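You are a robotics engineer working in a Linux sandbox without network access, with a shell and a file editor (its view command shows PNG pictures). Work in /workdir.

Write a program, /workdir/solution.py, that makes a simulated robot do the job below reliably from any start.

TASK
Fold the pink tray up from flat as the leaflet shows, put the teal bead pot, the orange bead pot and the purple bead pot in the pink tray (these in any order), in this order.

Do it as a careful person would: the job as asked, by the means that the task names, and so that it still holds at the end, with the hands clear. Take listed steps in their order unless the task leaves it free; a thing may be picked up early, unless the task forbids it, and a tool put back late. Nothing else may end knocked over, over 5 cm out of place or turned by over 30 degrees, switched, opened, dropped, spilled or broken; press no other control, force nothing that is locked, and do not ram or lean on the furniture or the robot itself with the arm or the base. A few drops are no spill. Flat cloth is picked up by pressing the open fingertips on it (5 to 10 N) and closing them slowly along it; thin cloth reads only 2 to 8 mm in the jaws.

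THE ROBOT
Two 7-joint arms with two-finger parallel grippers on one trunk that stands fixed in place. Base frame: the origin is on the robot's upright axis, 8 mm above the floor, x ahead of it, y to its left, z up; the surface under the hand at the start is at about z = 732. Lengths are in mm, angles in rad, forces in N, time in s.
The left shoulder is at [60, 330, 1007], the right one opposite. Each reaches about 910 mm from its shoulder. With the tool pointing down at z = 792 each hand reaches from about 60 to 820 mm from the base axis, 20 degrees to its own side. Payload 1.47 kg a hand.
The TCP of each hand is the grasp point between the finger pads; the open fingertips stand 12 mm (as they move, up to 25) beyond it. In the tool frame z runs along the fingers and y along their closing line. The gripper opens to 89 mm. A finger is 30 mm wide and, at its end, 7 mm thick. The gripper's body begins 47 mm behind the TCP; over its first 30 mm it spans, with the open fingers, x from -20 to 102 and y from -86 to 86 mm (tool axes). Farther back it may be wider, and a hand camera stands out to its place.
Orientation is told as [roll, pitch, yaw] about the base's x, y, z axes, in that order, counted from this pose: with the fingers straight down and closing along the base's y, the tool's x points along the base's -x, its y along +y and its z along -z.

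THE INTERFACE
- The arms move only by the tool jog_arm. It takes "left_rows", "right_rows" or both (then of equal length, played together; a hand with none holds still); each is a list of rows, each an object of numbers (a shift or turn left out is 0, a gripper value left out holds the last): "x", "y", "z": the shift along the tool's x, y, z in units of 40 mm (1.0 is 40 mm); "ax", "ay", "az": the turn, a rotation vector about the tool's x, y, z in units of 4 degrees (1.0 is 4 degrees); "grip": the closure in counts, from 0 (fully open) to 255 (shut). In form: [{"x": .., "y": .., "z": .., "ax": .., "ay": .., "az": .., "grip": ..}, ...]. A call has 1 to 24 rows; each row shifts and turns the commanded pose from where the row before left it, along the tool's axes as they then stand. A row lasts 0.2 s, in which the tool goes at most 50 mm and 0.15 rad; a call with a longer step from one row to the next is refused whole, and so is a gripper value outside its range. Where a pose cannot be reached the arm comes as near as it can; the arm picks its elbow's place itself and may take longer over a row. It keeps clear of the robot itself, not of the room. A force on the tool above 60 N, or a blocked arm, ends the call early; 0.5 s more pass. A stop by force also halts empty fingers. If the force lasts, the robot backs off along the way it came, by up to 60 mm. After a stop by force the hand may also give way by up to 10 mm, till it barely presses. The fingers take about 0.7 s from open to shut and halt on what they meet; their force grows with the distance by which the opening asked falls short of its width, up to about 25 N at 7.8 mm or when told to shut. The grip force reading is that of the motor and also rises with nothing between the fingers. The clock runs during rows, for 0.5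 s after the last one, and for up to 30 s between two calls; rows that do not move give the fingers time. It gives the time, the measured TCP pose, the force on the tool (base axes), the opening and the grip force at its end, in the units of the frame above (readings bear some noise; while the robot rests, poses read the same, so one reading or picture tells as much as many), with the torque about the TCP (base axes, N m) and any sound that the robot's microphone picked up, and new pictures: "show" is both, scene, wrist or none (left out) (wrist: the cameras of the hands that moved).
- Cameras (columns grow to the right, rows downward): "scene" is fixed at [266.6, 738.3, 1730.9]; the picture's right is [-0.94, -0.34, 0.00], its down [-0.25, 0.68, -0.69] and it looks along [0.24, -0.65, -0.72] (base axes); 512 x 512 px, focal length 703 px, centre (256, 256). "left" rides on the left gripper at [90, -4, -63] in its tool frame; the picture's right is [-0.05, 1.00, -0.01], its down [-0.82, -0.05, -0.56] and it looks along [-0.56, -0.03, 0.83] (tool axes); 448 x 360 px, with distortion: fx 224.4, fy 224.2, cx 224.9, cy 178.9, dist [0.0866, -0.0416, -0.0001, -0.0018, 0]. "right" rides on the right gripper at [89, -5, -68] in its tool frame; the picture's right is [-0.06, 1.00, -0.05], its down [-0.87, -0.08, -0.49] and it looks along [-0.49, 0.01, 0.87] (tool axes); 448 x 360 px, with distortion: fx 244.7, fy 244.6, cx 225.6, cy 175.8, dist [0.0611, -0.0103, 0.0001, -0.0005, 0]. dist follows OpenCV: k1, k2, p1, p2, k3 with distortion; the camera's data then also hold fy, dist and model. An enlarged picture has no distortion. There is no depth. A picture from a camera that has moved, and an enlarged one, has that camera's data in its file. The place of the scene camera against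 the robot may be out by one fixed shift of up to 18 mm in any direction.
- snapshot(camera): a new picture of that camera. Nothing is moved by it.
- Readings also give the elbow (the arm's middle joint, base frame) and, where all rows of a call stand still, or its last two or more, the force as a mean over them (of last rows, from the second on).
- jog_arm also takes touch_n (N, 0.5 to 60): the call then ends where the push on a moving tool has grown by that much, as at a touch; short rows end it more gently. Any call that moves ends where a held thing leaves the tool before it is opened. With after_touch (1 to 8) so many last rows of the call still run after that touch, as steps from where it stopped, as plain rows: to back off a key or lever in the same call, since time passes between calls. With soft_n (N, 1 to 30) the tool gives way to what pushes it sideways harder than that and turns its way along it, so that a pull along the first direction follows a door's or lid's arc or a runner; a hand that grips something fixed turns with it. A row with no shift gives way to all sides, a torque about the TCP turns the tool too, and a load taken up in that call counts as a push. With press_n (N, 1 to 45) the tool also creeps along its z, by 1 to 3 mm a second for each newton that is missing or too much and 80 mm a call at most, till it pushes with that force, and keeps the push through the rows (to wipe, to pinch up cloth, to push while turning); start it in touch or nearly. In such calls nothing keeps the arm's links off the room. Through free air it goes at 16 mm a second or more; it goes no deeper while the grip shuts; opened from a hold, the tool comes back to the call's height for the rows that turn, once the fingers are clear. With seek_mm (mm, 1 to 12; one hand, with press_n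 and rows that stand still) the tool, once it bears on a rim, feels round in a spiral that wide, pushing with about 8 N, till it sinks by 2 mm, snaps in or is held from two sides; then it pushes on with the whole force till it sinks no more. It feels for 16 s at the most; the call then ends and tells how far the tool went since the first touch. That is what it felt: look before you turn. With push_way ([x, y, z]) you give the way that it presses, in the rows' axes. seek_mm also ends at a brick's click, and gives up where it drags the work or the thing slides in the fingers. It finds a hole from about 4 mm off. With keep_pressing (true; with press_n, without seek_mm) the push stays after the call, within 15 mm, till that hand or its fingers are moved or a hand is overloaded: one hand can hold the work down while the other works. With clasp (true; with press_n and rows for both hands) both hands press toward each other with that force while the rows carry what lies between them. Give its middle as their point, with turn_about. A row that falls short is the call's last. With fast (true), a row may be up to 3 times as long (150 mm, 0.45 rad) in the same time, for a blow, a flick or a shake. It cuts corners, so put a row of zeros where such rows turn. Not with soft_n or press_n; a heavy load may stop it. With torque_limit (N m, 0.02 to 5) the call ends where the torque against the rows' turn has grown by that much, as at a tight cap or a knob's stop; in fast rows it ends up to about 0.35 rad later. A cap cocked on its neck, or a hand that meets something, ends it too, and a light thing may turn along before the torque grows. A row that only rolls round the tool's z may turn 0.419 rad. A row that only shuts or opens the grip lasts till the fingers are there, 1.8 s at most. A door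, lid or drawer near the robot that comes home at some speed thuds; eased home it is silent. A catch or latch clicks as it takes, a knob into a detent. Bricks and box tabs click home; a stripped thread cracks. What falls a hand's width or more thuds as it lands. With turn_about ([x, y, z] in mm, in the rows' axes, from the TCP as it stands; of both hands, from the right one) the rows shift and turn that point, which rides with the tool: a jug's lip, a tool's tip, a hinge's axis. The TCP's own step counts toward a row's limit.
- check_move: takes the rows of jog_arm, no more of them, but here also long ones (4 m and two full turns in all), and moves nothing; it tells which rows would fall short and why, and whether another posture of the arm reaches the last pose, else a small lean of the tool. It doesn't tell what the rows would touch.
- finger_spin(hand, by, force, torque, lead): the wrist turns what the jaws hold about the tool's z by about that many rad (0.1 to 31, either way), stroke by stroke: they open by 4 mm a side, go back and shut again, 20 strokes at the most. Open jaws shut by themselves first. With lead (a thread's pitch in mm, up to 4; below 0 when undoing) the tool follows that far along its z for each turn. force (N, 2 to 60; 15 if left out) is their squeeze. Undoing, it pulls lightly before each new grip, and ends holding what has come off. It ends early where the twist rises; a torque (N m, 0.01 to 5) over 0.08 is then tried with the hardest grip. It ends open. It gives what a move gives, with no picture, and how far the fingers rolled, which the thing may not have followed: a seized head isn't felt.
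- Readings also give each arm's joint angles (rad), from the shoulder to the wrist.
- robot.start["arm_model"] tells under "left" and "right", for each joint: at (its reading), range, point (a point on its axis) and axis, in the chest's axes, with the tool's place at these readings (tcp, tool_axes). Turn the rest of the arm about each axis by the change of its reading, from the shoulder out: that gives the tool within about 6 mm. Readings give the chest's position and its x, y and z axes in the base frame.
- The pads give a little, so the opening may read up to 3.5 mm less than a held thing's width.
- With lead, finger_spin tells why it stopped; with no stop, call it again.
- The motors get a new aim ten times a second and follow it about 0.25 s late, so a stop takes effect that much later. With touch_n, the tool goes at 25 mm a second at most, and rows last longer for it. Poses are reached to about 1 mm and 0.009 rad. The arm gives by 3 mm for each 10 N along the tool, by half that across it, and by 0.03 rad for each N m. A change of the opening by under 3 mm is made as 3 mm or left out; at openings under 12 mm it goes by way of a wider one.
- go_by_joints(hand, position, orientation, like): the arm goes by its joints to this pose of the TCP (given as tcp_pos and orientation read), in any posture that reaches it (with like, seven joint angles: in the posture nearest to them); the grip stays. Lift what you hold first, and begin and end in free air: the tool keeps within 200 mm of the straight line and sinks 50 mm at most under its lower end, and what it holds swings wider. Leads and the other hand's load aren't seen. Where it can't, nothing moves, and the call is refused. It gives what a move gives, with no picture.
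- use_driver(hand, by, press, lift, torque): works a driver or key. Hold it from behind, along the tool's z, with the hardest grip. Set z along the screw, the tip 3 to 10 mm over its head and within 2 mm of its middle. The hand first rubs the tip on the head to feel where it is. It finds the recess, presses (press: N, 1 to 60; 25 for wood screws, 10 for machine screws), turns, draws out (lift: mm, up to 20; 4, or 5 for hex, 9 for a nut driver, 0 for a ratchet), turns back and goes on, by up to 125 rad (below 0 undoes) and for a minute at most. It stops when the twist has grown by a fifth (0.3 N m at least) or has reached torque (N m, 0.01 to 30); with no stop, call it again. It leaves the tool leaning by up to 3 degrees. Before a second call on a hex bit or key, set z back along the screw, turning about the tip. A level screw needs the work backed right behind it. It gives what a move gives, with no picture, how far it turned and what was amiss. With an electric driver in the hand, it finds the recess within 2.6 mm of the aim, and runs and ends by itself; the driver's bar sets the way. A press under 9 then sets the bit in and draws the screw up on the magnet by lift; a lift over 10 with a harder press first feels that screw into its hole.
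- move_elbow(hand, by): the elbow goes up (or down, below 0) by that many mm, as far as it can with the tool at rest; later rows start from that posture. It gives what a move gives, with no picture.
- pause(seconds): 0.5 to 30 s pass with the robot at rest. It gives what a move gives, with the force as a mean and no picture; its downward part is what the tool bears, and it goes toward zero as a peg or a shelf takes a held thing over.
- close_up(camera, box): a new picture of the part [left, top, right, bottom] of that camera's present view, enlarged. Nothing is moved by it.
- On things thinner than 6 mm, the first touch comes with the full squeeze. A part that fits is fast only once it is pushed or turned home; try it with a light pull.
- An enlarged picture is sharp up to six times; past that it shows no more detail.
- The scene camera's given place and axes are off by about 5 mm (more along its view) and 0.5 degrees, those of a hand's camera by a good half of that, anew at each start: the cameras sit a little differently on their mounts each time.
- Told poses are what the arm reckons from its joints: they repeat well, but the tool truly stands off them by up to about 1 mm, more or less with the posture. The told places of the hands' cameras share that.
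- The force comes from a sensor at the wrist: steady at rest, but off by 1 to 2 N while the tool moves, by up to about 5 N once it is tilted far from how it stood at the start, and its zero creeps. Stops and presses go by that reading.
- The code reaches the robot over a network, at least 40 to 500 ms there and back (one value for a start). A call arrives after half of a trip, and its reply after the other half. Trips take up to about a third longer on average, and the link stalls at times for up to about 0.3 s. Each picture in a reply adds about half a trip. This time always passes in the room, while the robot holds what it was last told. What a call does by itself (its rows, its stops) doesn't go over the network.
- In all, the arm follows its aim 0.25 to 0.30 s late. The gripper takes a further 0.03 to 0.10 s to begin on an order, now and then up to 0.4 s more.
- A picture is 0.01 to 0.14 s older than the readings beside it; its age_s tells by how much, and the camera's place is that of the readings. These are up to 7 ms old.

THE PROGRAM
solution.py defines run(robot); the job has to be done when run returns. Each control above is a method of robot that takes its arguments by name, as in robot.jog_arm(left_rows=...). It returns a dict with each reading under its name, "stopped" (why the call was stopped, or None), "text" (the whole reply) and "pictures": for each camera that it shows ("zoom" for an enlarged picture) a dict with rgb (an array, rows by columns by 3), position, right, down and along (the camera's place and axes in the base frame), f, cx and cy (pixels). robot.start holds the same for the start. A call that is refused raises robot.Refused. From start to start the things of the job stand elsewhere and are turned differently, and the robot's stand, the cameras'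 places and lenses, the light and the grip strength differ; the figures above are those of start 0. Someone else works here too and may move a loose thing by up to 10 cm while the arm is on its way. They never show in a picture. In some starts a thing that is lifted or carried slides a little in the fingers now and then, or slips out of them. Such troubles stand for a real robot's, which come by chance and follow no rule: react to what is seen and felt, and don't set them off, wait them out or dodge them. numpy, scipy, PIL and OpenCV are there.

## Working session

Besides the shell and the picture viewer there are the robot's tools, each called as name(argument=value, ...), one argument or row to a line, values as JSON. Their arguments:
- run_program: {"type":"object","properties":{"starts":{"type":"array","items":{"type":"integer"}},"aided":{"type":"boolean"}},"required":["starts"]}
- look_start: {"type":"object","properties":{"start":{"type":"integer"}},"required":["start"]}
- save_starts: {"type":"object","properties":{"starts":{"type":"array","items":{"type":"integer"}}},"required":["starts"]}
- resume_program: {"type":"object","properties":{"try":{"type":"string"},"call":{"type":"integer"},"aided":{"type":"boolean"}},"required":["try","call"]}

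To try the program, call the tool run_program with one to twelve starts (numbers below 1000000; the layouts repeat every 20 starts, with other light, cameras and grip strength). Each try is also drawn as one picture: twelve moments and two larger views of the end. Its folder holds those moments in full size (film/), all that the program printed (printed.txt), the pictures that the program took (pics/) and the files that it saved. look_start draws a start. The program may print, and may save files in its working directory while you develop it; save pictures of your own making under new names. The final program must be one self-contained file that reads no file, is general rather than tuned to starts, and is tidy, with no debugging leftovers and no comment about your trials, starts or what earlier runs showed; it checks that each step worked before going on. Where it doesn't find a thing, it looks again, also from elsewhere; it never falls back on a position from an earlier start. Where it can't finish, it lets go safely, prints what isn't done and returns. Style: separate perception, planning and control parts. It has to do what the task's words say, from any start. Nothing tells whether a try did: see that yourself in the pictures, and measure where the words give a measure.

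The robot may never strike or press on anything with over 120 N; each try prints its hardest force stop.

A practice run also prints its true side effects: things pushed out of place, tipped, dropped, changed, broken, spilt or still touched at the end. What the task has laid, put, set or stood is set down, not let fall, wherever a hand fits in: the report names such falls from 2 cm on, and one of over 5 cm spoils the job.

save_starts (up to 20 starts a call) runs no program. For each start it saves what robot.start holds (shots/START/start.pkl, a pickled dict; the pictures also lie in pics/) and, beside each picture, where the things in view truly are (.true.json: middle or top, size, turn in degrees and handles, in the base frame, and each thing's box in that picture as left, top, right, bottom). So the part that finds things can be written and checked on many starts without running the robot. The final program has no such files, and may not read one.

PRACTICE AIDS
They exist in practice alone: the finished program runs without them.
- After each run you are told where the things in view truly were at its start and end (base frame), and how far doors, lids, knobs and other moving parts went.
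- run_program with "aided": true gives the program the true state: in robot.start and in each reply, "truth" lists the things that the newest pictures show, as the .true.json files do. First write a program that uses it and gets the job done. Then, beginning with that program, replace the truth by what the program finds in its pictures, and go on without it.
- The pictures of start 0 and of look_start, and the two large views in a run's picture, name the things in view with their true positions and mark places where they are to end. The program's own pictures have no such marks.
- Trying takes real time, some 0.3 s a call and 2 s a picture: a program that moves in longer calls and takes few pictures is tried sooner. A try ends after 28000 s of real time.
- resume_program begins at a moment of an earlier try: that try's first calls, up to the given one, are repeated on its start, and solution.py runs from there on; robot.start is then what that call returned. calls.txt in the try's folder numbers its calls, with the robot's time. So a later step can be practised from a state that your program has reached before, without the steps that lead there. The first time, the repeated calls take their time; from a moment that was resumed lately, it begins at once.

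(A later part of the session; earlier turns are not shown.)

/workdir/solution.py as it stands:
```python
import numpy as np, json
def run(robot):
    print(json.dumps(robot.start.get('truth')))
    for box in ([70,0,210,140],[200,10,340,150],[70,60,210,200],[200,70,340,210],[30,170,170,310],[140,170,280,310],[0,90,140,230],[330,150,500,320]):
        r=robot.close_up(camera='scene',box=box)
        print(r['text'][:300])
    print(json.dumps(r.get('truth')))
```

```bash
cd /workdir && ls -R runs/002_start12 && cat runs/002_start12/calls.txt | head; cat runs/002_start12/pics/001*.json; python3 -c "
from PIL import Image
import glob
fs=sorted(glob.glob('runs/002_start12/pics/*zoom*.png'))
print([Image.open(f).size for f in fs])
"
cat > dev/mont.py <<'E'
import sys
from PIL import Image, ImageDraw
def mont(fs,out,cols=3,size=None):
    ims=[Image.open(f).convert('RGB') for f in fs]
    if size: ims=[i.resize((size,int(i.size[1]*size/i.size[0])),Image.LANCZOS) for i in ims]
    w=max(i.size[0] for i in ims);h=max(i.size[1] for i in ims)
    rows=(len(ims)+cols-1)//cols
    W=Image.new('RGB',(cols*w,rows*h))
    d=ImageDraw.Draw(W)
    for k,i in enumerate(ims):
        W.paste(i,((k%cols)*w,(k//cols)*h))
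        d.text(((k%cols)*w+3,(k//cols)*h+3),fs[k].split('/')[-1],fill=(255,255,0))
    W.save(out)
if __name__=='__main__':
    mont(sys.argv[4:],sys.argv[1],int(sys.argv[2]),int(sys.argv[3]) or None)
E
python3 dev/mont.py dev/m.png 4 448 runs/002_start12/pics/*zoom*.png
```

```text
runs/002_start12:
calls.txt
film
film.png
pics
printed.txt
solution.py

runs/002_start12/film:
00_0s.png
01_0s.png
02_0s.png
03_0s.png
04_0s.png
05_0s.png
06_1s.png
07_1s.png
08_1s.png
09_1s.png
10_1s.png
11_1s.png

runs/002_start12/pics:
000_left.json
000_left.png
000_right.json
000_right.png
000_scene.json
000_scene.png
001_zoom.json
001_zoom.png
002_zoom.json
002_zoom.png
003_zoom.json
003_zoom.png
004_zoom.json
004_zoom.png
005_zoom.json
005_zoom.png
006_zoom.json
006_zoom.png
007_zoom.json
007_zoom.png
008_zoom.json
008_zoom.png
1 0.1 s close_up
2 0.2 s close_up
3 0.3 s close_up
4 0.5 s close_up
5 0.6 s close_up
6 0.7 s close_up
7 0.8 s close_up
8 1.0 s close_up
{"position": [127.9, -145.8, 1675.4], "right": [0.2825, -0.9593, 0.0], "down": [-0.8789, -0.2589, -0.4007], "along": [0.3843, 0.1132, -0.9162], "f": 2135.3, "cx": 680.2, "cy": 936.2, "age_s": 0.1}[(512, 512), (512, 512), (512, 512), (512, 512), (512, 512), (512, 512), (512, 512), (512, 512)]
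```

View /workdir/dev/m.png

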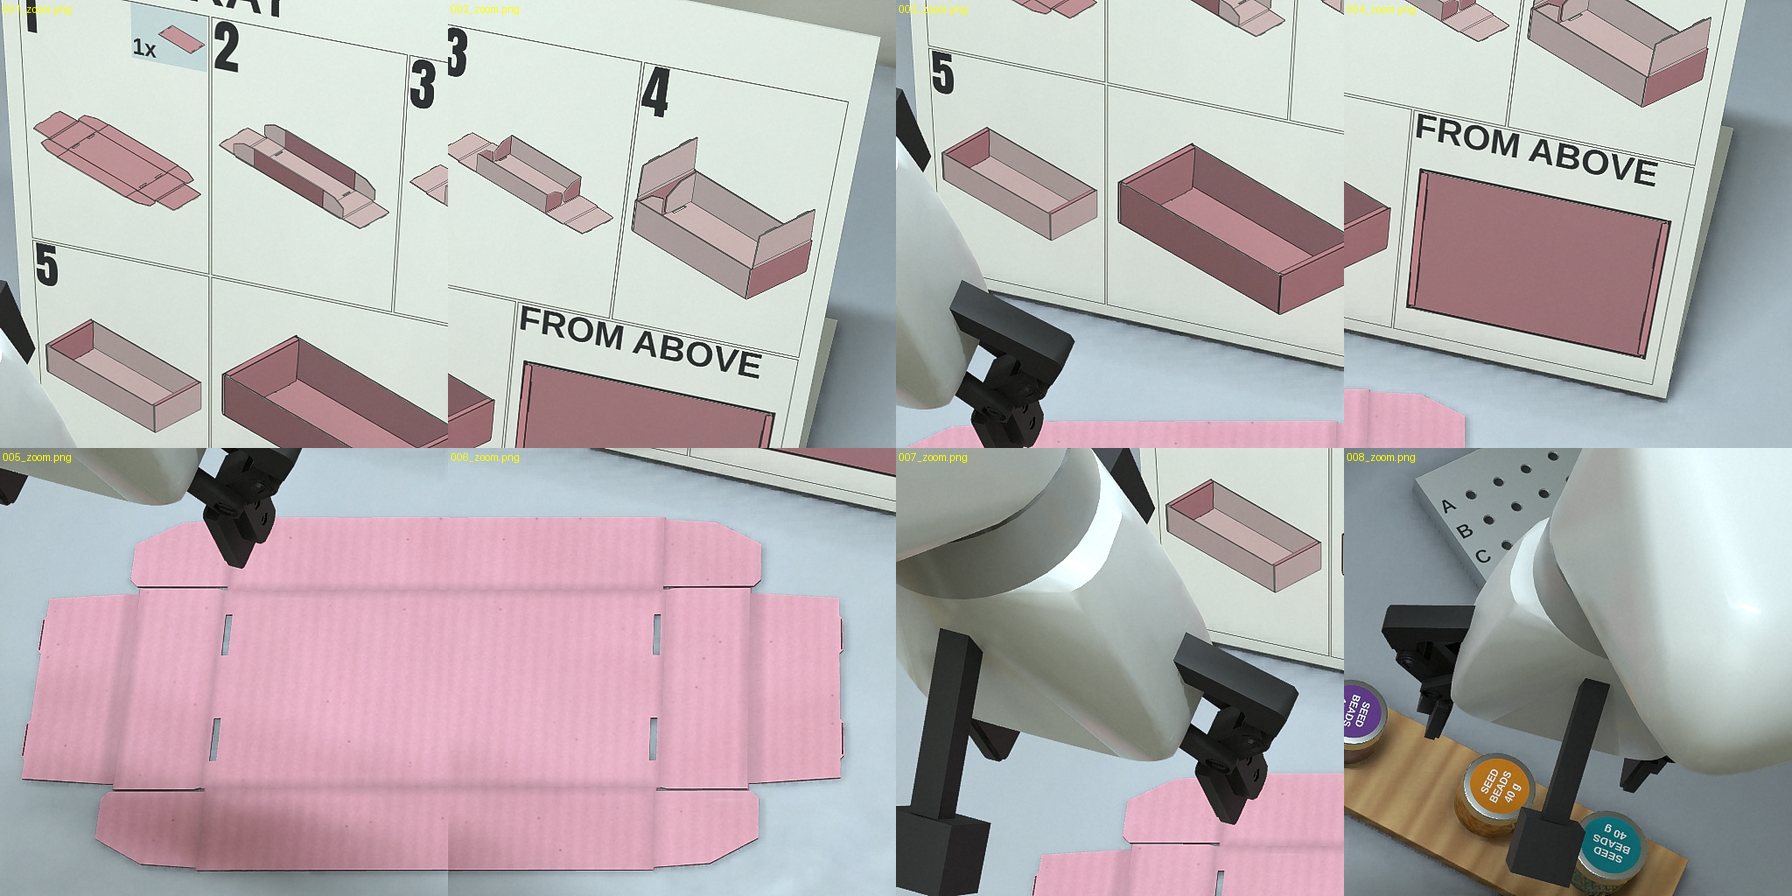

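```bash
cd /workdir && cat > dev/lib0.py <<'E'
import numpy as np, json, cv2
from scipy.spatial.transform import Rotation as Rot
R0=np.diag([-1.,1,-1])
def rz(a): return Rot.from_euler('z',a,degrees=True).as_matrix()
def rv(ax,a): 
    ax=np.array(ax,float); return Rot.from_rotvec(ax/np.linalg.norm(ax)*np.radians(a)).as_matrix()
def down(yaw): return rz(yaw)@R0
A=lambda *a: np.array(a,float)
np.set_printoptions(precision=2,suppress=True,linewidth=200)
class Bot:
    def __init__(s,robot):
        s.r=robot; s.last=robot.start; s.cmd={h:s.meas(h) for h in ('left','right')}; s.n=0
        s.truth={}
        s.take(robot.start)
    def meas(s,h):
        return np.array(s.last[h+'_tcp_pos'],float), Rot.from_euler('xyz',s.last[h+'_orientation']).as_matrix()@R0
    def force(s,h): return np.array(s.last[h+'_ft_force'])
    def take(s,r):
        for t in r.get('truth') or []:
            t['t']=s.n
            s.truth[t['name'].replace('pink tray ','')]=t
    def rows(s,h,poses):
        p,R=s.cmd[h]; out=[]
        for q in poses:
            d=R.T@(q[0]-p)/40; w=np.degrees(Rot.from_matrix(R.T@q[1]).as_rotvec())/4
            row=dict(x=d[0],y=d[1],z=d[2],ax=w[0],ay=w[1],az=w[2])
            row={k:float(v) for k,v in row.items()}
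            if len(q)>2 and q[2] is not None: row['grip']=int(q[2])
            out.append(row); p,R=q[0],q[1]
        return out
    def interp(s,a,b,step,ang=0.13,n=None):
        w=Rot.from_matrix(a[1].T@b[1]).as_rotvec()
        if n is None: n=max(1,int(np.ceil(max(np.linalg.norm(b[0]-a[0])/step,np.linalg.norm(w)/ang))))
        g=b[2] if len(b)>2 else None
        return [(a[0]+(b[0]-a[0])*k/n,a[1]@Rot.from_rotvec(w*k/n).as_matrix(),g) for k in range(1,n+1)]
    def path(s,h,way,step=40):
        a=s.cmd[h]; out=[]
        for b in way:
            out+=s.interp(a,b,step); a=b
        return out
    def play(s,paths,show=None,**kw):
        n=max(len(p) for p in paths.values())
        paths={h:list(p)+[p[-1]]*(n-len(p)) for h,p in paths.items()}
        for i in range(0,n,24):
            args={h+'_rows':s.rows(h,p[i:i+24]) for h,p in paths.items()}
            if show and i+24>=n: args['show']=show
            r=s.r.jog_arm(**args,**kw); s.last=r; s.n+=1
            if 'show' in args: s.take(r)
            for h,p in paths.items(): s.cmd[h]=p[i:i+24][-1][:2]
            if 'sound' in r['text'] or 'click' in r['text']: print('SOUND',[l for l in r['text'].split('\n') if 'sound' in l or 'click' in l])
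            if r['stopped']:
                print('stopped',s.n,r['stopped'])
                for h in paths: s.cmd[h]=s.meas(h)
                break
        return r
    def go(s,h,way,step=40,**kw):
        return s.play({h:s.path(h,way,step)},**kw)
    def turn(s,h,p,y0,y1,g=None):
        n=int(abs(y1-y0)/8)+1; p0=s.cmd[h][0]
        return [(p0+(p-p0)*k/n,down(y0+(y1-y0)*k/n),g) for k in range(1,n+1)]
    def grip(s,h,g):
        return s.play({h:[(*s.cmd[h],g)]})
    def snap(s,c):
        r=s.r.snapshot(camera=c); s.n+=1; s.take(r); return r['pictures'][c]
    def zoom(s,c,box):
        r=s.r.close_up(camera=c,box=[int(b) for b in box]); s.n+=1; s.take(r); return r['pictures']['zoom']
    def zoom_at(s,p,half):
        c=s.scene
        d=np.array(p)-c['position']; z=d@c['along']; u=c['cx']+c['f']*(d@c['right'])/z; v=c['cy']+c['f']*(d@c['down'])/z; k=half*c['f']/z
        u=np.clip(u,k,512-k); v=np.clip(v,k,512-k)
        return s.zoom('scene',[u-k,v-k,u+k,v+k])
    def rep(s,h,tag=''):
        p,R=s.meas(h)
        print(s.n,tag,h,'t',s.last['time_s'],'pos',p,'err',p-s.cmd[h][0],'rot',np.degrees(Rot.from_matrix(R@s.cmd[h][1].T).as_rotvec()),'F',s.force(h),'w',s.last[h+'_grip_width'])
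    def angles(s,tag=''):
        ab=lambda k:''.join(w[0] for w in k.split())
        t=s.truth.get('pink tray',{})
        print('   ',s.n,tag,t.get('centre'),t.get('yaw'),t.get('tilt'),' '.join(f"{ab(k)}={v['now']:.0f}" for k,v in sorted(s.truth.items()) if 'now' in v and v['t']>=s.n and abs(v['now'])>0.4))
E
cat > dev/e1.py <<'E'
def run(robot):
    b=Bot(robot); b.scene=robot.start['pictures']['scene']
    # right camera looks at left gripper
    b.play({'left':b.path('left',[(A(450,150,900),down(0))]),'right':b.path('right',b.turn('right',A(450,-150,950),0,90))})
    b.rep('left');b.rep('right')
    print(b.last['text'])
    Rr=rv([1,0,0],55)@down(90)
    b.go('right',[(A(450,-20,980),Rr)]); b.rep('right')
    b.snap('right')
    b.zoom('right',[140,20,320,200])
    b.go('left',b.turn('left',A(450,150,900),0,90));b.rep('left')
    b.snap('right')
    b.zoom('right',[120,20,330,230])
    b.grip('left',255);b.rep('left')
    b.zoom('right',[120,20,330,230])
    b.go('right',[(A(450,-150,950),down(90))])
    b.go('left',[(A(420,400,900),down(90)),(A(420,400,785),down(90))]);b.rep('left')
    b.zoom_at(A(420,400,800),90)
    for g in (255,200,128,60,0):
        b.grip('left',g); b.rep('left','g%d'%g)
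        r=b.go('left',[(A(420,400,745),down(90))],step=2,touch_n=3); b.rep('left','touch')
        if g==255: print(r['text'])
        b.go('left',[b.cmd['left']]); b.rep('left','still')
        b.go('left',[(b.cmd['left'][0]-A(0,0,2),down(90))]); b.rep('left','push')
        b.go('left',[b.cmd['left']]); b.rep('left','still')
        b.go('left',[b.cmd['left']]); b.rep('left','still')
        b.go('left',[(A(420,400,785),down(90))]);b.rep('left','up')
E
cat dev/lib0.py dev/e1.py > solution.py
```

```text
(no output)
```

run_program(
  starts=[4],
)

```text
start 4: the program ran to its end; ended at 76 s after 47 calls; force stops 0; side effects: none; picture: runs/003_start4/film.png
truly, at the start (base frame, mm): pink tray middle [485.0, 154.0, 743.0], turned -90.0 degrees; bead pot middle [376.0, -142.0, 773.0], turned -54.0 degrees; pink tray inside top [489.0, 154.0, 744.0], turned -90.0 degrees; bead pot middle [452.0, -140.0, 773.0], turned -89.0 degrees; bead pot middle [544.0, -145.0, 773.0], turned -119.0 degrees; pot board middle [456.0, -133.0, 748.0], turned -90.0 degrees; pink tray front wall middle [403.0, 154.0, 743.0], turned to -0.0 degrees (shut 90.0, open 0.0); pink tray left front ear middle [404.0, 273.0, 743.0], turned to -0.0 degrees (shut 90.0, open 0.0); pink tray left outer wall middle [484.0, 273.0, 743.0], turned to 0.0 degrees (shut 90.0, open 0.0); pink tray right front ear middle [405.0, 35.0, 743.0], turned to -0.0 degrees (shut 90.0, open 0.0); pink tray back wall middle [566.0, 154.0, 743.0], turned to -0.0 degrees (shut 90.0, open 0.0); pink tray right outer wall middle [485.0, 35.0, 743.0], turned to 0.0 degrees (shut 90.0, open 0.0); pink tray left wall top middle [484.0, 298.0, 743.0], turned to -0.0 degrees (shut 90.0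, open 0.0); pink tray right wall top middle [485.0, 10.0, 743.0], turned to -0.0 degrees (shut 90.0, open 0.0); pink tray left inner wall middle [484.0, 323.0, 743.0], turned to -0.0 degrees (shut 90.0, open 0.0); pink tray left back ear middle [564.0, 273.0, 743.0], turned to 0.0 degrees (shut 90.0, open 0.0)
truly, at the end (base frame, mm): pink tray middle [485.0, 154.0, 743.0], turned -90.0 degrees; bead pot middle [376.0, -142.0, 773.0], turned -54.0 degrees; pink tray inside top [489.0, 154.0, 744.0], turned -90.0 degrees; bead pot middle [452.0, -140.0, 773.0], turned -89.0 degrees; bead pot middle [544.0, -145.0, 773.0], turned -119.0 degrees; pink tray left inner wall middle [484.0, 323.0, 743.0], turned to -0.0 degrees (shut 90.0, open 0.0); pink tray left wall top middle [484.0, 298.0, 743.0], turned to -0.0 degrees (shut 90.0, open 0.0); pink tray left front ear middle [404.0, 273.0, 743.0], turned to -0.0 degrees (shut 90.0, open 0.0); pink tray left outer wall middle [484.0, 273.0, 743.0], turned to 0.0 degrees (shut 90.0, open 0.0); pink tray left back ear middle [564.0, 273.0, 743.0], turned to 0.0 degrees (shut 90.0, open 0.0); pink tray front wall middle [403.0, 154.0, 743.0], turned to -0.0 degrees (shut 90.0, open 0.0); pot board middle [456.0, -133.0, 748.0], turned -90.0 degrees; pink tray back wall middle [566.0, 154.0, 743.0], turned to -0.0 degrees (shut 90.0, open 0.0); pink tray right inner wall middle [485.0, -15.0, 743.0], turned to -0.0 degrees (shut 90.0, open 0.0); pink tray right wall top middle [485.0, 10.0, 743.0], turned to -0.0 degrees (shut 90.0, open 0.0); gift tray leaflet middle [730.0, 208.0, 875.0], turned -94.0 degrees
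truly, parts that move: pink tray front wall turns from 90 (shut) to 0 (open) degrees: -0 at the start, -0 to -0 on the way, -0 at the end; pink tray left front ear turns from 90 (shut) to 0 (open) degrees: -0 at the start, -0 to -0 on the way, -0 at the end; pink tray left outer wall turns from 90 (shut) to 0 (open) degrees: 0 at the start, 0 to 0 on the way, 0 at the end; pink tray right front ear turns from 90 (shut) to 0 (open) degrees: -0 at the start, -0 to -0 on the way, -0 at the end; pink tray back wall turns from 90 (shut) to 0 (open) degrees: -0 at the start, -0 to -0 on the way, -0 at the end; pink tray right outer wall turns from 90 (shut) to 0 (open) degrees: 0 at the start, 0 to 0 on the way, 0 at the end; pink tray left wall top turns from 90 (shut) to 0 (open) degrees: -0 at the start, -0 to -0 on the way, -0 at the end; pink tray right wall top turns from 90 (shut) to 0 (open) degrees: -0 at the start, -0 to -0 on the way, -0 at the end
. ] err [0. 0. 0.] rot [0. 0. 0.] F [ 0.2 -0.2  2. ] w 44.1
29 still left t 46.6 pos [420.3 399.7 766. ] err [0.4 0.1 0. ] rot [ 0.    0.   -0.11] F [-1.2 -0.5  2.3] w 44.1
30 push left t 47.9 pos [420.4 400.1 765.9] err [0.5 0.5 1.9] rot [ 0.   0.  -0.1] F [-2.6 -0.4  7.8] w 44.5
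31 still left t 49.1 pos [420.5 400.  765.8] err [0.6 0.4 1.8] rot [ 0.   0.  -0.1] F [-2.9 -0.5  7.8] w 44.5
32 still left t 50.2 pos [420.5 400.  765.8] err [0.6 0.4 1.8] rot [ 0.   0.  -0.1] F [-2.8 -0.6  7.7] w 44.5
33 up left t 51.4 pos [420.3 400.2 785.3] err [0.3 0.2 0.3] rot [-0.  -0.  -0.1] F [-0.3 -0.1  0.5] w 44.1
34 g60 left t 53.0 pos [420.2 400.4 784.8] err [ 0.2  0.4 -0.2] rot [-0.11  0.   -0.1 ] F [-0.4 -0.3  0.3] w 68.0
stopped 35 stopped in row 14 (left hand): the force on the tool changed by as much as was asked; the commanded pose now lies on the row's line, as far along as the tool got
35 touch left t 56.6 pos [420.9 400.7 761.8] err [0. 0. 0.] rot [0. 0. 0.] F [ 0.  -0.4  1.5] w 68.0
36 still left t 57.8 pos [420.7 400.7 761.8] err [-0.2  0.   0. ] rot [0. 0. 0.] F [ 0.3 -0.3  1.7] w 68.0
37 push left t 59.0 pos [421.  400.7 761.6] err [0.1 0.  1.8] rot [-0.11  0.11 -0.1 ] F [-1.6 -0.9  7.2] w 68.4
38 still left t 60.3 pos [421.1 400.7 761.6] err [0.2 0.  1.8] rot [-0.11  0.11 -0.1 ] F [-1.6 -1.1  7.3] w 68.8
39 still left t 61.4 pos [421.1 400.7 761.6] err [0.2 0.  1.8] rot [ 0.    0.11 -0.1 ] F [-1.6 -0.9  7.3] w 68.4
40 up left t 63.4 pos [420.4 398.9 785.2] err [ 0.4 -1.1  0.2] rot [-0.11  0.   -0.1 ] F [-0.2  0.   0.1] w 68.0
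41 g0 left t 64.7 pos [419.9 399.  785.3] err [-0.1 -1.   0.3] rot [ 0.29  0.11 -0.1 ] F [-0.6  0.1  0.4] w 88.9
stopped 42 stopped in row 18 (left hand): the force on the tool changed by as much as was asked; the commanded pose now lies on the row's line, as far along as the tool got
42 touch left t 69.2 pos [419.9 399.1 754.6] err [0. 0. 0.] rot [0. 0. 0.] F [-0.4 -0.1  1.5] w 88.9
43 still left t 71.2 pos [419.9 399.1 754.6] err [0. 0. 0.] rot [0. 0. 0.] F [ 0.3 -0.4  1.5] w 88.9
44 push left t 72.3 pos [419.8 399.3 754.5] err [-0.1  0.2  1.9] rot [-0.11  0.   -0.1 ] F [-1.6 -0.7  7.8] w 89.3
45 still left t 73.5 pos [419.8 399.3 754.5] err [-0.1  0.2  1.9] rot [ 0.    0.11 -0.1 ] F [-1.8 -0.8  7.7] w 89.3
46 still left t 74.7 pos [419.8 399.3 754.5] err [-0.1  0.2  1.9] rot [ 0.    0.11 -0.1 ] F [-1.9 -0.8  7.7] w 89.3
47 up left t 75.9 pos [419.7 401.2 784.5] err [-0.3  1.2 -0.5] rot [-0.11  0.11  0.01] F [0.4 0.  0.4] w 88.9
```

```bash
cd /workdir && head -75 runs/003_start4/printed.txt | cut -c1-220; python3 dev/mont.py dev/m.png 3 600 $(ls runs/003_start4/pics/*.png | grep -v 000_)
```

```text
stopped 1 stopped in row 7 (right hand): the arm was blocked (forearm on something outside); the commanded pose is now the measured one
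1  left t 2.1 pos [448.6 150.5 898. ] err [0. 0. 0.] rot [0. 0. 0.] F [-0.5  0.1  0.4] w 88.9
1  right t 2.1 pos [ 418.7 -203.4 1016.4] err [0. 0. 0.] rot [0. 0. 0.] F [-0.2  0.   0.1] w 88.9
time_s: 2.1
left_tcp_pos: [448.6, 150.5, 898.0]
left_orientation: [0.005, 0.009, -0.002]
left_ft_force: [-0.5, 0.1, 0.4]
left_torque: [-0.02, -0.08, -0.01]
left_grip_width: 88.9
left_finger_force: 0.0
left_joint angles: [0.88, -0.047, -0.442, 2.297, -0.028, 0.897, -2.69]
left_elbow: [99.0, 318.0, 1301.8]
right_tcp_pos: [418.7, -203.4, 1016.4]
right_orientation: [-0.005, 0.004, 0.339]
right_ft_force: [-0.2, 0.0, 0.1]
right_torque: [0.0, -0.02, -0.01]
right_grip_width: 88.9
right_finger_force: 0.1
right_joint angles: [0.634, -0.337, -0.255, 2.227, -0.094, 1.248, -3.06]
right_elbow: [28.0, -369.9, 1300.0]
left joints allow a turn about the tool's z of: [0.349, -5.76]
right joints allow a turn about the tool's z of: [6.283, 0.0]
the right forearm leant on something, up to 21 N
chest position: [-0.2, 0.4, 1006.9]
chest axes: [[1.0, 0.0, 0.0002], [0.0, 1.0, -0.0005], [-0.0002, 0.0005, 1.0]]
stops so far: 1
stopped in row 7 (right hand): the arm was blocked (forearm on something outside); the commanded pose is now the measured one
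stopped 2 stopped in row 2 (right hand): the arm was blocked (forearm on something outside); the commanded pose is now the measured one
2  right t 3.3 pos [ 419.5 -204.  1015.3] err [0. 0. 0.] rot [0. 0. 0.] F [-0.2  0.2  0.1] w 88.9
5  left t 11.0 pos [450.6 149.2 901.2] err [ 0.6 -0.8  1.2] rot [-0.17 -0.17 -0.1 ] F [-0.2  0.3  0.6] w 88.9
8  left t 14.2 pos [450.4 148.9 901.1] err [ 0.4 -1.1  1.1] rot [-0.17 -0.29 -0.1 ] F [-0.1  0.2  0.1] w 0.0
stopped 10 stopped in row 2 (right hand): the arm was blocked (forearm on something outside); the commanded pose is now the measured one
11  left t 19.2 pos [421.1 399.2 784.9] err [ 1.1 -0.8 -0.1] rot [-0.17 -0.17 -0.1 ] F [-0.1 -0.4  0.6] w 0.0
13 g255 left t 21.0 pos [421.2 398.7 784.9] err [ 1.2 -1.3 -0.1] rot [-0.17 -0.29 -0.1 ] F [-0.1 -0.4  0.6] w 0.0
stopped 14 stopped in row 11 (left hand): the force on the tool changed by as much as was asked; the commanded pose now lies on the row's line, as far along as the tool got
14 touch left t 24.3 pos [420.9 398.8 766.6] err [0. 0. 0.] rot [0. 0. 0.] F [ 0.2 -0.8  1.8] w 0.0
time_s: 24.3
left_tcp_pos: [420.9, 398.8, 766.6]
left_orientation: [-0.005, 0.003, 1.569]
left_ft_force: [0.2, -0.8, 1.8]
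left_torque: [0.03, -0.05, -0.01]
left_grip_width: 0.0
left_finger_force: 22.5
left_joint angles: [0.525, 0.122, -0.681, 2.621, 0.19, 0.428, -1.899]
left_elbow: [142.0, 320.1, 1293.1]
right_tcp_pos: [421.4, -206.5, 1014.2]
right_orientation: [-0.011, 0.005, 0.342]
right_ft_force: [-0.3, -0.2, 0.1]
right_torque: [0.01, -0.05, 0.0]
right_grip_width: 88.9
right_finger_force: 0.1
right_joint angles: [0.654, -0.332, -0.284, 2.227, -0.106, 1.241, -3.065]
right_elbow: [31.1, -371.1, 1300.1]
left joints allow a turn about the tool's z of: [1.222, -5.585]
the right forearm leant on something, up to 52 N
chest position: [-0.6, 1.5, 1007.1]
chest axes: [[1.0, 0.0, 0.0008], [0.0, 1.0, -0.0016], [-0.0008, 0.0016, 1.0]]
hardest press of base, trunk or arm so far: 58 N
stops so far: 3
stopped in row 11 (left hand): the force on the tool changed by as much as was asked; the commanded pose now lies on the row's line, as far along as the tool got
15 still left t 25.5 pos [421.3 398.6 766.6] err [ 0.4 -0.2  0. ] rot [ 0.06  0.11 -0.  ] F [-1.3  0.3  2.4] w 0.0
16 push left t 26.6 pos [421.6 398.3 766.8] err [ 0.7 -0.5  2.2] rot [ 0.11  0.11 -0.1 ] F [-3.3 -0.4  7.8] w 0.0
17 still left t 27.8 pos [421.7 398.3 766.8] err [ 0.8 -0.5  2.2] rot [ 0.    0.23 -0.1 ] F [-2.5 -1.1  7.3] w 0.0
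18 still left t 29.0 pos [421.7 398.3 766.8] err [ 0.8 -0.5  2.2] rot [ 0.    0.23 -0.1 ] F [-2.4 -1.   7.2] w 0.0
19 up left t 30.2 pos [420.  399.3 785.1] err [ 0.  -0.7  0.1] rot [-0.   -0.11 -0.1 ] F [-0.6  0.4  0.6] w 0.0
20 g200 left t 31.5 pos [420.1 399.8 784.7] err [ 0.1 -0.2 -0.3] rot [-0.11 -0.11 -0.1 ] F [-0.6  0.   0.4] w 18.6
stopped 21 stopped in row 11 (left hand): the force on the tool changed by as much as was asked; the commanded pose now lies on the row's line, as far along as the tool got
21 touch left t 34.7 pos [420.3 399.8 767.5] err [0. 0. 0.] rot [0. 0. 0.] F [-0.2 -0.6  2.1] w 18.6
22 still left t 35.9 pos [420.2 399.8 767.5] err [-0.1  0.   0. ] rot [0. 0. 0.] F [ 0.1 -0.3  1.9] w 18.6
23 push left t 37.0 pos [420.4 399.8 767.5] err [0.1 0.  2. ] rot [-0.11 -0.    0.01] F [-1.7 -1.2  7.9] w 19.4
24 still left t 38.2 pos [420.5 399.8 767.5] err [0.2 0.  2. ] rot [-0.11 -0.    0.01] F [-1.8 -1.2  7.9] w 19.4
25 still left t 39.4 pos [420.5 399.8 767.5] err [0.2 0.  2. ] rot [-0.11 -0.    0.01] F [-1.8 -1.2  7.9] w 19.4
26 up left t 40.6 pos [419.4 399.9 784.3] err [-0.6 -0.1 -0.7] rot [-0.11 -0.11 -0.1 ] F [-0.7  0.2 -0.1] w 18.6
27 g128 left t 42.2 pos [419.9 400.2 784.5] err [-0.1  0.2 -0.5] rot [0.29 0.   0.01] F [-0.6  0.   0.1] w 44.1
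stopped 28 stopped in row 12 (left hand): the force on the tool changed by as much as was asked; the commanded pose now lies on the row's line, as far along as the tool got
```

View /workdir/dev/m.png

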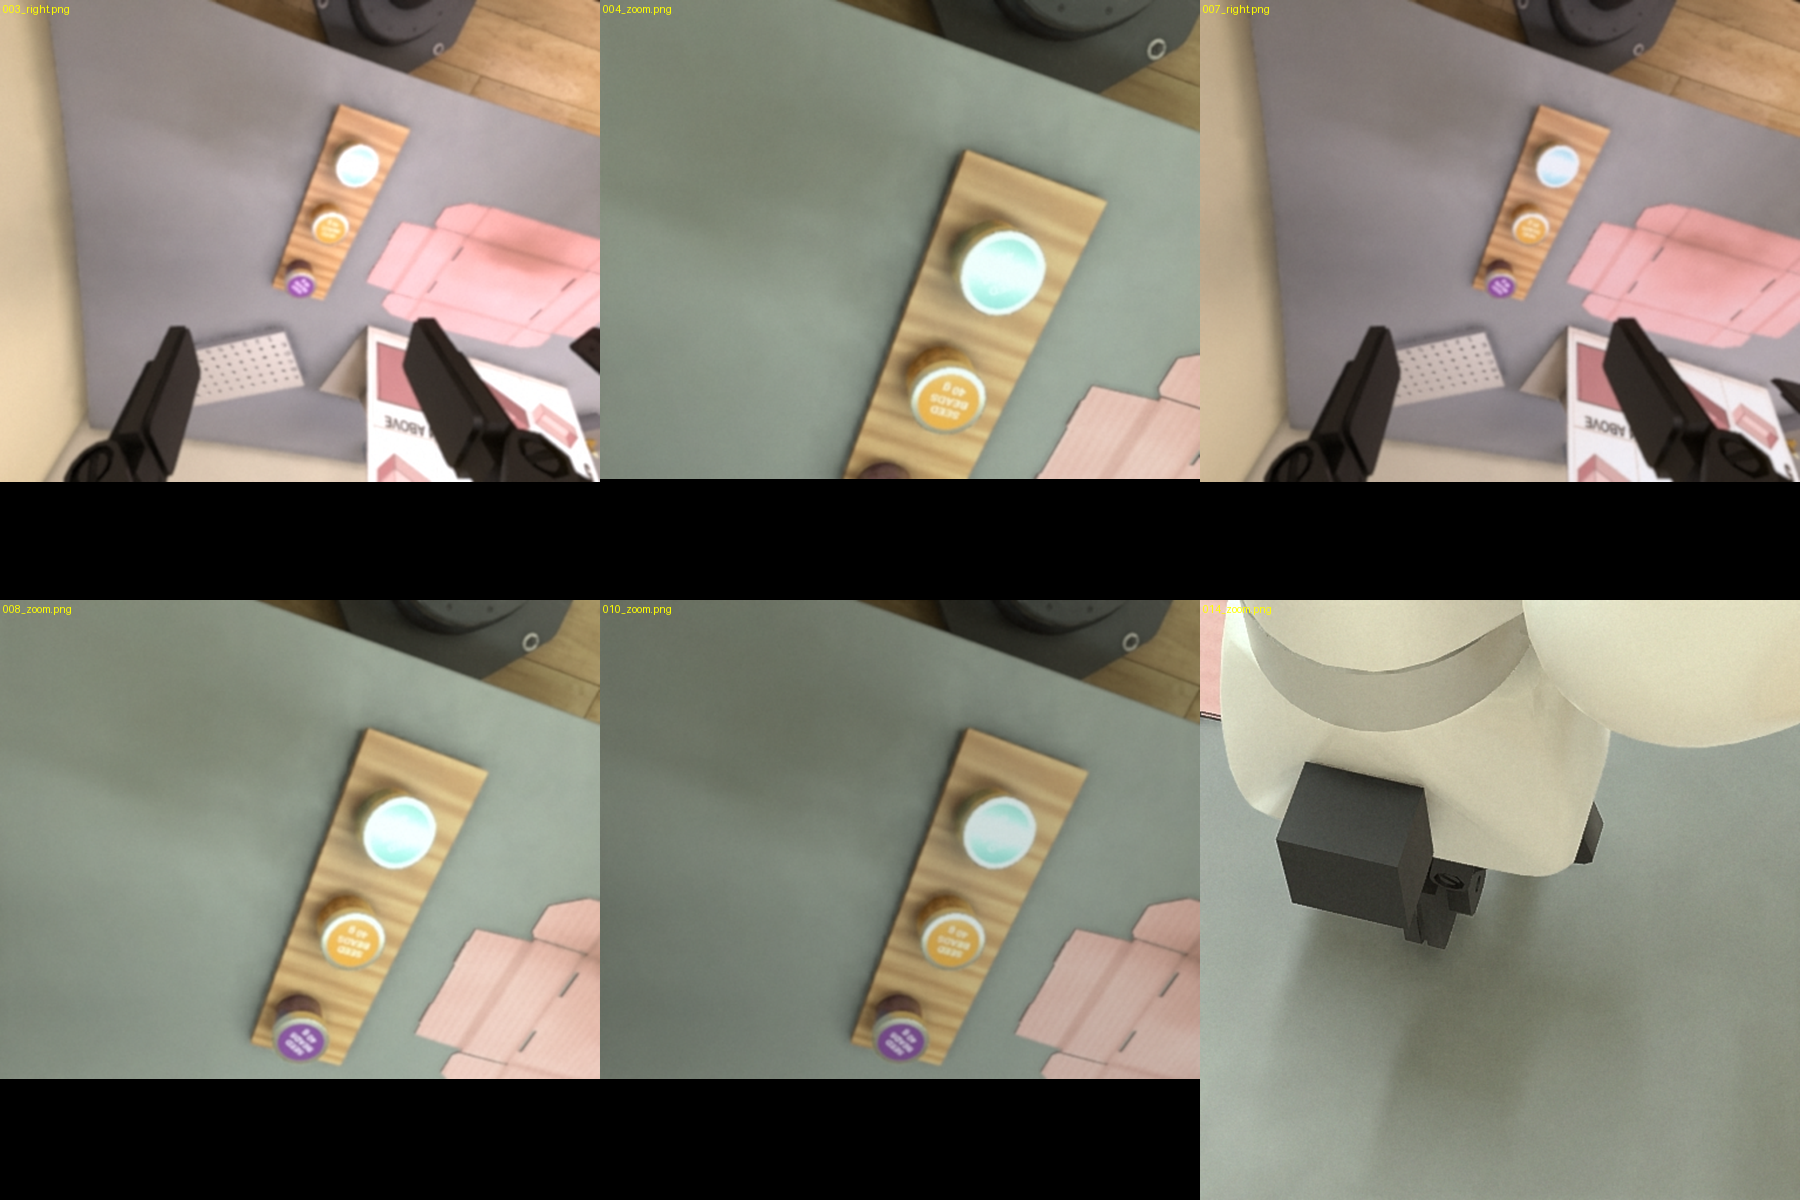

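View /workdir/runs/003_start4/film.png

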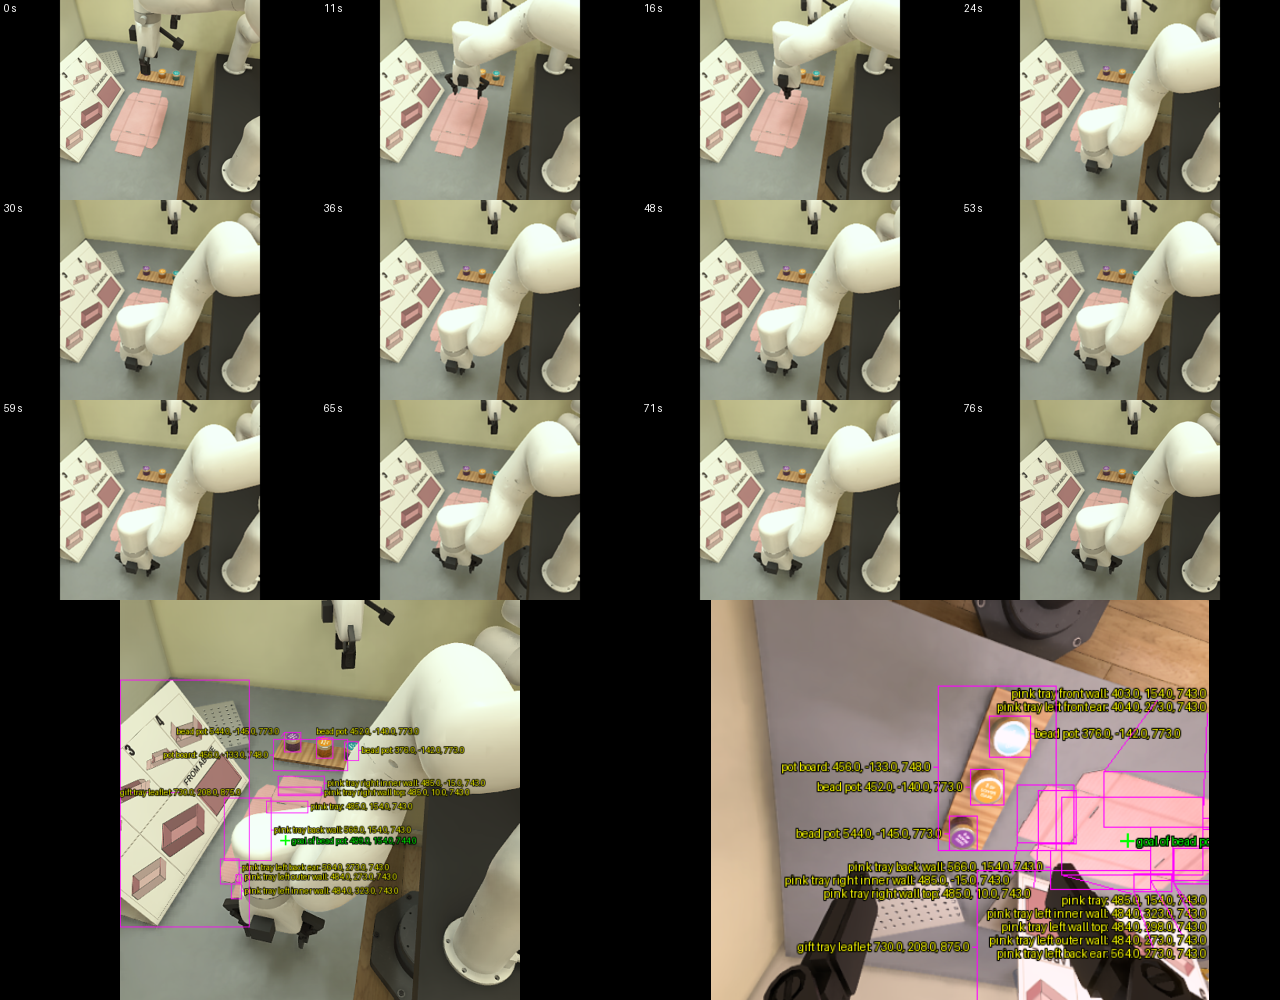

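```bash
cd /workdir && python3 - <<'E'
import pickle
for s in range(20):
    d=pickle.load(open(f'shots/{s}/start.pkl','rb'))
    print(s,d['left_joint angles'],d['right_joint angles'],d['chest position'])
E
```

```text
0 [0.855, -0.222, -0.372, 2.065, -0.084, 1.286, -2.625] [-1.299, -0.237, 1.119, 2.119, 0.236, 1.138, 2.85] [-0.1, 0.0, 1006.9]
1 [0.525, -0.082, 0.002, 1.967, 0.005, 1.258, -2.615] [-1.08, -0.374, 0.955, 2.119, 0.318, 1.262, 2.882] [-0.0, 0.0, 1007.2]
2 [1.079, -0.164, -0.559, 2.093, -0.094, 1.189, -2.583] [0.808, -0.307, -0.367, 2.121, -0.112, 1.311, -2.655] [0.0, -0.0, 1007.2]
3 [2.164, -0.775, -1.607, 1.651, -0.778, 1.489, -2.517] [0.393, -0.557, 0.056, 2.45, 0.03, 1.246, -2.712] [0.2, 0.1, 1006.9]
4 [0.894, -0.262, -0.412, 2.025, -0.106, 1.36, -2.625] [0.323, -0.379, -0.009, 2.222, -0.003, 1.3, -2.824] [-0.1, -0.1, 1006.9]
5 [2.046, -0.88, -1.473, 1.73, -0.874, 1.543, -2.48] [0.66, -0.417, -0.089, 2.11, -0.037, 1.449, -2.559] [-0.1, -0.0, 1007.0]
6 [0.949, -0.428, -0.309, 2.103, -0.127, 1.45, -2.459] [0.796, -0.291, -0.347, 2.091, -0.101, 1.328, -2.655] [0.2, -0.1, 1007.0]
7 [0.874, -0.239, -0.389, 2.011, -0.093, 1.353, -2.625] [0.583, -0.431, -0.237, 2.166, -0.099, 1.398, -2.759] [-0.1, -0.0, 1007.2]
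8 [0.841, -0.246, -0.162, 2.035, -0.042, 1.349, -2.449] [0.602, -0.506, -0.283, 2.201, -0.134, 1.429, -2.768] [-0.0, -0.1, 1007.0]
9 [0.602, -0.089, -0.077, 2.009, -0.007, 1.223, -2.615] [1.141, -0.454, -0.653, 2.155, -0.276, 1.361, -2.545] [-0.1, -0.1, 1007.1]
10 [0.641, -0.112, 0.089, 1.824, 0.01, 1.431, -2.416] [-0.983, -0.312, 0.826, 2.005, 0.232, 1.358, 2.911] [-0.2, 0.1, 1007.0]
11 [1.449, -0.487, -0.836, 2.016, -0.356, 1.473, -2.431] [0.621, -0.119, -0.113, 2.04, -0.014, 1.218, -2.628] [-0.0, 0.1, 1007.2]
12 [0.869, -0.302, -0.412, 2.105, -0.124, 1.316, -2.635] [1.489, -0.443, -1.127, 2.147, -0.426, 1.225, -2.588] [0.0, -0.2, 1007.0]
13 [0.597, -0.096, -0.086, 2.089, -0.01, 1.148, -2.628] [1.545, 0.461, -1.735, 2.018, 0.482, 1.244, 2.765] [-0.1, -0.1, 1007.1]
14 [0.869, -0.293, -0.204, 2.037, -0.059, 1.393, -2.457] [-1.278, -0.407, 1.19, 2.129, 0.407, 1.199, 2.871] [0.0, 0.2, 1007.0]
15 [1.353, -0.243, -0.908, 2.04, -0.199, 1.258, -2.621] [0.159, -0.024, 0.058, 2.044, 0.0, 1.122, -2.929] [0.1, -0.1, 1007.0]
16 [0.588, -0.12, -0.08, 2.005, -0.009, 1.255, -2.63] [-1.11, -0.63, 0.932, 2.176, 0.501, 1.398, 2.763] [0.0, 0.0, 1007.0]
17 [0.991, -0.302, -0.305, 2.011, -0.089, 1.421, -2.429] [1.117, -0.602, -0.628, 2.147, -0.339, 1.504, -2.543] [-0.1, -0.0, 1007.1]
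18 [0.206, 0.115, 0.283, 1.78, -0.033, 1.251, -2.646] [-0.93, -0.492, 0.812, 2.176, 0.363, 1.332, 2.869] [-0.1, 0.0, 1006.9]
19 [1.243, -0.508, -0.707, 2.093, -0.323, 1.457, -2.501] [-0.18, 0.115, 0.48, 1.88, -0.058, 1.157, -2.822] [0.1, -0.0, 1006.9]
```

```bash
cd /workdir && cat >> dev/lib0.py <<'E'
class Kin:
    def __init__(s,start,h):
        m=start['arm_model'][h]; s.h=h
        s.at=np.array(m['at']); s.rng=np.array(m['range']); s.pt=np.array(m['point']); s.ax=np.array(m['axis']); s.ax/=np.linalg.norm(s.ax,axis=1)[:,None]
        s.tcp=np.array(m['tcp']); s.T=Rot.from_matrix(np.array(m['tool_axes']).T).as_matrix(); s.chest=np.array(start['chest position'])
        s.sh=s.pt[0]+s.chest
    def fk(s,q):
        R=np.eye(3); t=s.chest.copy(); P=[];X=[]
        Rs=Rot.from_rotvec(s.ax*(np.array(q)-s.at)[:,None]).as_matrix()
        for i in range(7):
            P.append(R@s.pt[i]+t); X.append(R@s.ax[i])
            t=t+R@(s.pt[i]-Rs[i]@s.pt[i]); R=R@Rs[i]
        return R@s.tcp+t,R@s.T,np.array(P),np.array(X)
    def ik(s,p,R,q3=0.):
        az=np.arctan2(*(p-s.sh)[1::-1]); sg=1 if s.h=='right' else -1
        cam=np.arctan2(R[1,0],R[0,0])
        q=np.array([sg*az-q3,0.2,q3,2.1,0,0.9,-sg*((cam-az+np.pi)%(2*np.pi)-np.pi)])
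        for it in range(100):
            pp,RR,P,X=s.fk(q)
            e=np.r_[(p-pp)/300,Rot.from_matrix(R@RR.T).as_rotvec()]
            if np.linalg.norm(e)<1e-4: break
            J=np.r_[np.cross(X,pp-P).T/300,X.T]; J[:,2]=0
            dq=J.T@np.linalg.solve(J@J.T+1e-3*np.eye(6),e)
            q+=dq*min(1,0.3/np.abs(dq).max())
        return q,np.linalg.norm(e)
def _joints(s,h,p,R,q3=0.):
    q,e=Kin(s.r.start if 'arm_model' in s.r.start else MODEL,h).ik(p,R,q3)
    r=s.r.go_by_joints(hand=h,position=[float(x) for x in p],orientation=[float(x) for x in Rot.from_matrix(R@R0).as_euler('xyz')],like=[float(x) for x in q])
    s.last=r; s.n+=1; s.cmd[h]=(p,R)
    print('joints',h,q,round(e,4),r[h+'_joint angles'],r['stopped'])
Bot.joints=_joints
E
cat > dev/e2.py <<'E'
def run(robot):
    b=Bot(robot); b.scene=robot.start['pictures']['scene']
    b.joints('left',A(450,150,950),down(90))
    b.joints('right',A(450,-120,1000),down(180))
    b.go('right',b.turn('right',A(450,-120,1000),180,90))
    Rr=rv([1,0,0],58)@down(90)
    b.go('right',[(A(450,-60,1070),Rr)]); b.rep('right')
    print(b.last['text'])
    b.snap('right')
    b.zoom('right',[120,50,330,230])
    b.grip('left',128);b.rep('left')
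    b.zoom('right',[160,100,290,220])
    b.grip('left',255);b.rep('left')
    b.zoom('right',[160,100,290,220])
    b.go('left',b.turn('left',A(450,150,950),90,180));b.rep('left')
    b.snap('right')
    b.zoom('right',[160,100,290,220])
E
cat dev/lib0.py dev/e2.py > solution.py
python3 - <<'E'
import pickle,numpy as np
d=pickle.load(open('/workdir/shots/4/start.pkl','rb'));c=d['pictures']['scene']
for u,v in ((349,131),(70,100),(302,511)):
    r=c['along']+c['right']*(u-256)/c['f']+c['down']*(v-256)/c['f']; print(c['position']+r*(742-c['position'][2])/r[2])
E
```

```text
[ 321.45814704 -508.78797521  742.        ]
[1119.2353197  -491.62546441  742.        ]
[284.26533067 454.64752254 742.        ]
```

run_program(
  starts=[4],
)

```text
start 4: the program ran to its end; ended at 29 s after 13 calls; force stops 0; side effects: none; picture: runs/004_start4/film.png
truly, at the start (base frame, mm): pink tray middle [485.0, 154.0, 743.0], turned -90.0 degrees; bead pot middle [376.0, -142.0, 773.0], turned -54.0 degrees; pink tray inside top [489.0, 154.0, 744.0], turned -90.0 degrees; bead pot middle [452.0, -140.0, 773.0], turned -89.0 degrees; bead pot middle [544.0, -145.0, 773.0], turned -119.0 degrees; pot board middle [456.0, -133.0, 748.0], turned -90.0 degrees; pink tray front wall middle [403.0, 154.0, 743.0], turned to -0.0 degrees (shut 90.0, open 0.0); pink tray left front ear middle [404.0, 273.0, 743.0], turned to -0.0 degrees (shut 90.0, open 0.0); pink tray left outer wall middle [484.0, 273.0, 743.0], turned to 0.0 degrees (shut 90.0, open 0.0); pink tray right front ear middle [405.0, 35.0, 743.0], turned to -0.0 degrees (shut 90.0, open 0.0); pink tray back wall middle [566.0, 154.0, 743.0], turned to -0.0 degrees (shut 90.0, open 0.0);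 pink tray right outer wall middle [485.0, 35.0, 743.0], turned to 0.0 degrees (shut 90.0, open 0.0); pink tray left wall top middle [484.0, 298.0, 743.0], turned to -0.0 degrees (shut 90.0, open 0.0); pink tray right wall top middle [485.0, 10.0, 743.0], turned to -0.0 degrees (shut 90.0, open 0.0); pink tray left inner wall middle [484.0, 323.0, 743.0], turned to -0.0 degrees (shut 90.0, open 0.0); pink tray left back ear middle [564.0, 273.0, 743.0], turned to 0.0 degrees (shut 90.0, open 0.0)
truly, at the end (base frame, mm): pink tray middle [485.0, 154.0, 743.0], turned -90.0 degrees; bead pot middle [376.0, -142.0, 773.0], turned -54.0 degrees; pink tray inside top [489.0, 154.0, 744.0], turned -90.0 degrees; bead pot middle [452.0, -140.0, 773.0], turned -89.0 degrees; bead pot middle [544.0, -145.0, 773.0], turned -119.0 degrees; pink tray front wall middle [403.0, 154.0, 743.0], turned to -0.0 degrees (shut 90.0, open 0.0); pink tray back wall middle [566.0, 154.0, 743.0], turned to -0.0 degrees (shut 90.0, open 0.0); pink tray right outer wall middle [485.0, 35.0, 743.0], turned to 0.0 degrees (shut 90.0, open 0.0); pink tray right front ear middle [405.0, 35.0, 743.0], turned to -0.0 degrees (shut 90.0, open 0.0); pink tray left outer wall middle [484.0, 273.0, 743.0], turned to 0.0 degrees (shut 90.0, open 0.0); pink tray left front ear middle [404.0, 273.0, 743.0], turned to -0.0 degrees (shut 90.0, open 0.0); pink tray right wall top middle [485.0, 10.0, 743.0], turned to -0.0 degrees (shut 90.0, open 0.0); pink tray left wall top middle [484.0, 298.0, 743.0], turned to -0.0 degrees (shut 90.0, open 0.0); pink tray right back ear middle [565.0, 36.0, 743.0], turned to -0.0 degrees (shut 90.0, open 0.0); pink tray left back ear middle [564.0, 273.0, 743.0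], turned to 0.0 degrees (shut 90.0, open 0.0); pink tray right inner wall middle [485.0, -15.0, 743.0], turned to -0.0 degrees (shut 90.0, open 0.0)
truly, parts that move: pink tray front wall turns from 90 (shut) to 0 (open) degrees: -0 at the start, -0 to -0 on the way, -0 at the end; pink tray left front ear turns from 90 (shut) to 0 (open) degrees: -0 at the start, -0 to -0 on the way, -0 at the end; pink tray left outer wall turns from 90 (shut) to 0 (open) degrees: 0 at the start, 0 to 0 on the way, 0 at the end; pink tray right front ear turns from 90 (shut) to 0 (open) degrees: -0 at the start, -0 to -0 on the way, -0 at the end; pink tray back wall turns from 90 (shut) to 0 (open) degrees: -0 at the start, -0 to -0 on the way, -0 at the end; pink tray right outer wall turns from 90 (shut) to 0 (open) degrees: 0 at the start, 0 to 0 on the way, 0 at the end; pink tray left wall top turns from 90 (shut) to 0 (open) degrees: -0 at the start, -0 to -0 on the way, -0 at the end; pink tray right wall top turns from 90 (shut) to 0 (open) degrees: -0 at the start, -0 to -0 on the way, -0 at the end
joints left [ 0.43 -0.11  0.    2.22  0.    1.04 -1.14] 0.0 [0.499, -0.115, -0.066, 2.218, -0.005, 1.037, -1.136] None
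joints right [ 0.49 -0.11  0.    2.06  0.    1.19  0.49] 0.0 [0.375, -0.106, 0.113, 2.061, 0.014, 1.189, 0.483] None
4  right t 16.0 pos [ 450.1  -59.5 1070. ] err [0.1 0.5 0. ] rot [-0.13  0.15  0.25] F [-0.1 -0.3 -0.1] w 88.9
time_s: 16.0
left_tcp_pos: [449.9, 149.9, 949.8]
left_orientation: [0.0, 0.004, 1.567]
left_ft_force: [-0.4, 0.1, 0.5]
left_torque: [0.0, -0.07, 0.0]
left_grip_width: 88.9
left_finger_force: 0.1
left_joint angles: [0.501, -0.115, -0.068, 2.218, -0.005, 1.037, -1.138]
left_elbow: [78.0, 324.0, 1303.8]
right_tcp_pos: [450.1, -59.5, 1070.0]
right_orientation: [0.005, -1.01, 1.571]
right_ft_force: [-0.1, -0.3, -0.1]
right_torque: [0.04, -0.02, -0.02]
right_grip_width: 88.9
right_finger_force: 0.1
right_joint angles: [0.436, -0.23, -0.188, 2.264, 1.094, 1.115, 1.286]
right_elbow: [49.0, -346.1, 1304.0]
right joints allow a turn about the tool's z of: [1.745, -4.363]
chest position: [-0.1, -0.1, 1006.9]
chest axes: [[1.0, 0.0, 0.0], [0.0, 1.0, 0.0], [0.0, 0.0, 1.0]]
7  left t 18.9 pos [449.9 149.9 949.8] err [-0.1 -0.1 -0.2] rot [-0.23  0.   -0.22] F [-0.5  0.1  0.4] w 44.8
9  left t 21.3 pos [449.9 149.9 949.8] err [-0.1 -0.1 -0.2] rot [-0.23  0.   -0.22] F [-0.4  0.1  0.5] w 0.0
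11  left t 27.8 pos [450.1 149.8 949.8] err [ 0.1 -0.2 -0.2] rot [-0.   -0.17 -0.02] F [-0.4  0.   0.4] w 0.0
```

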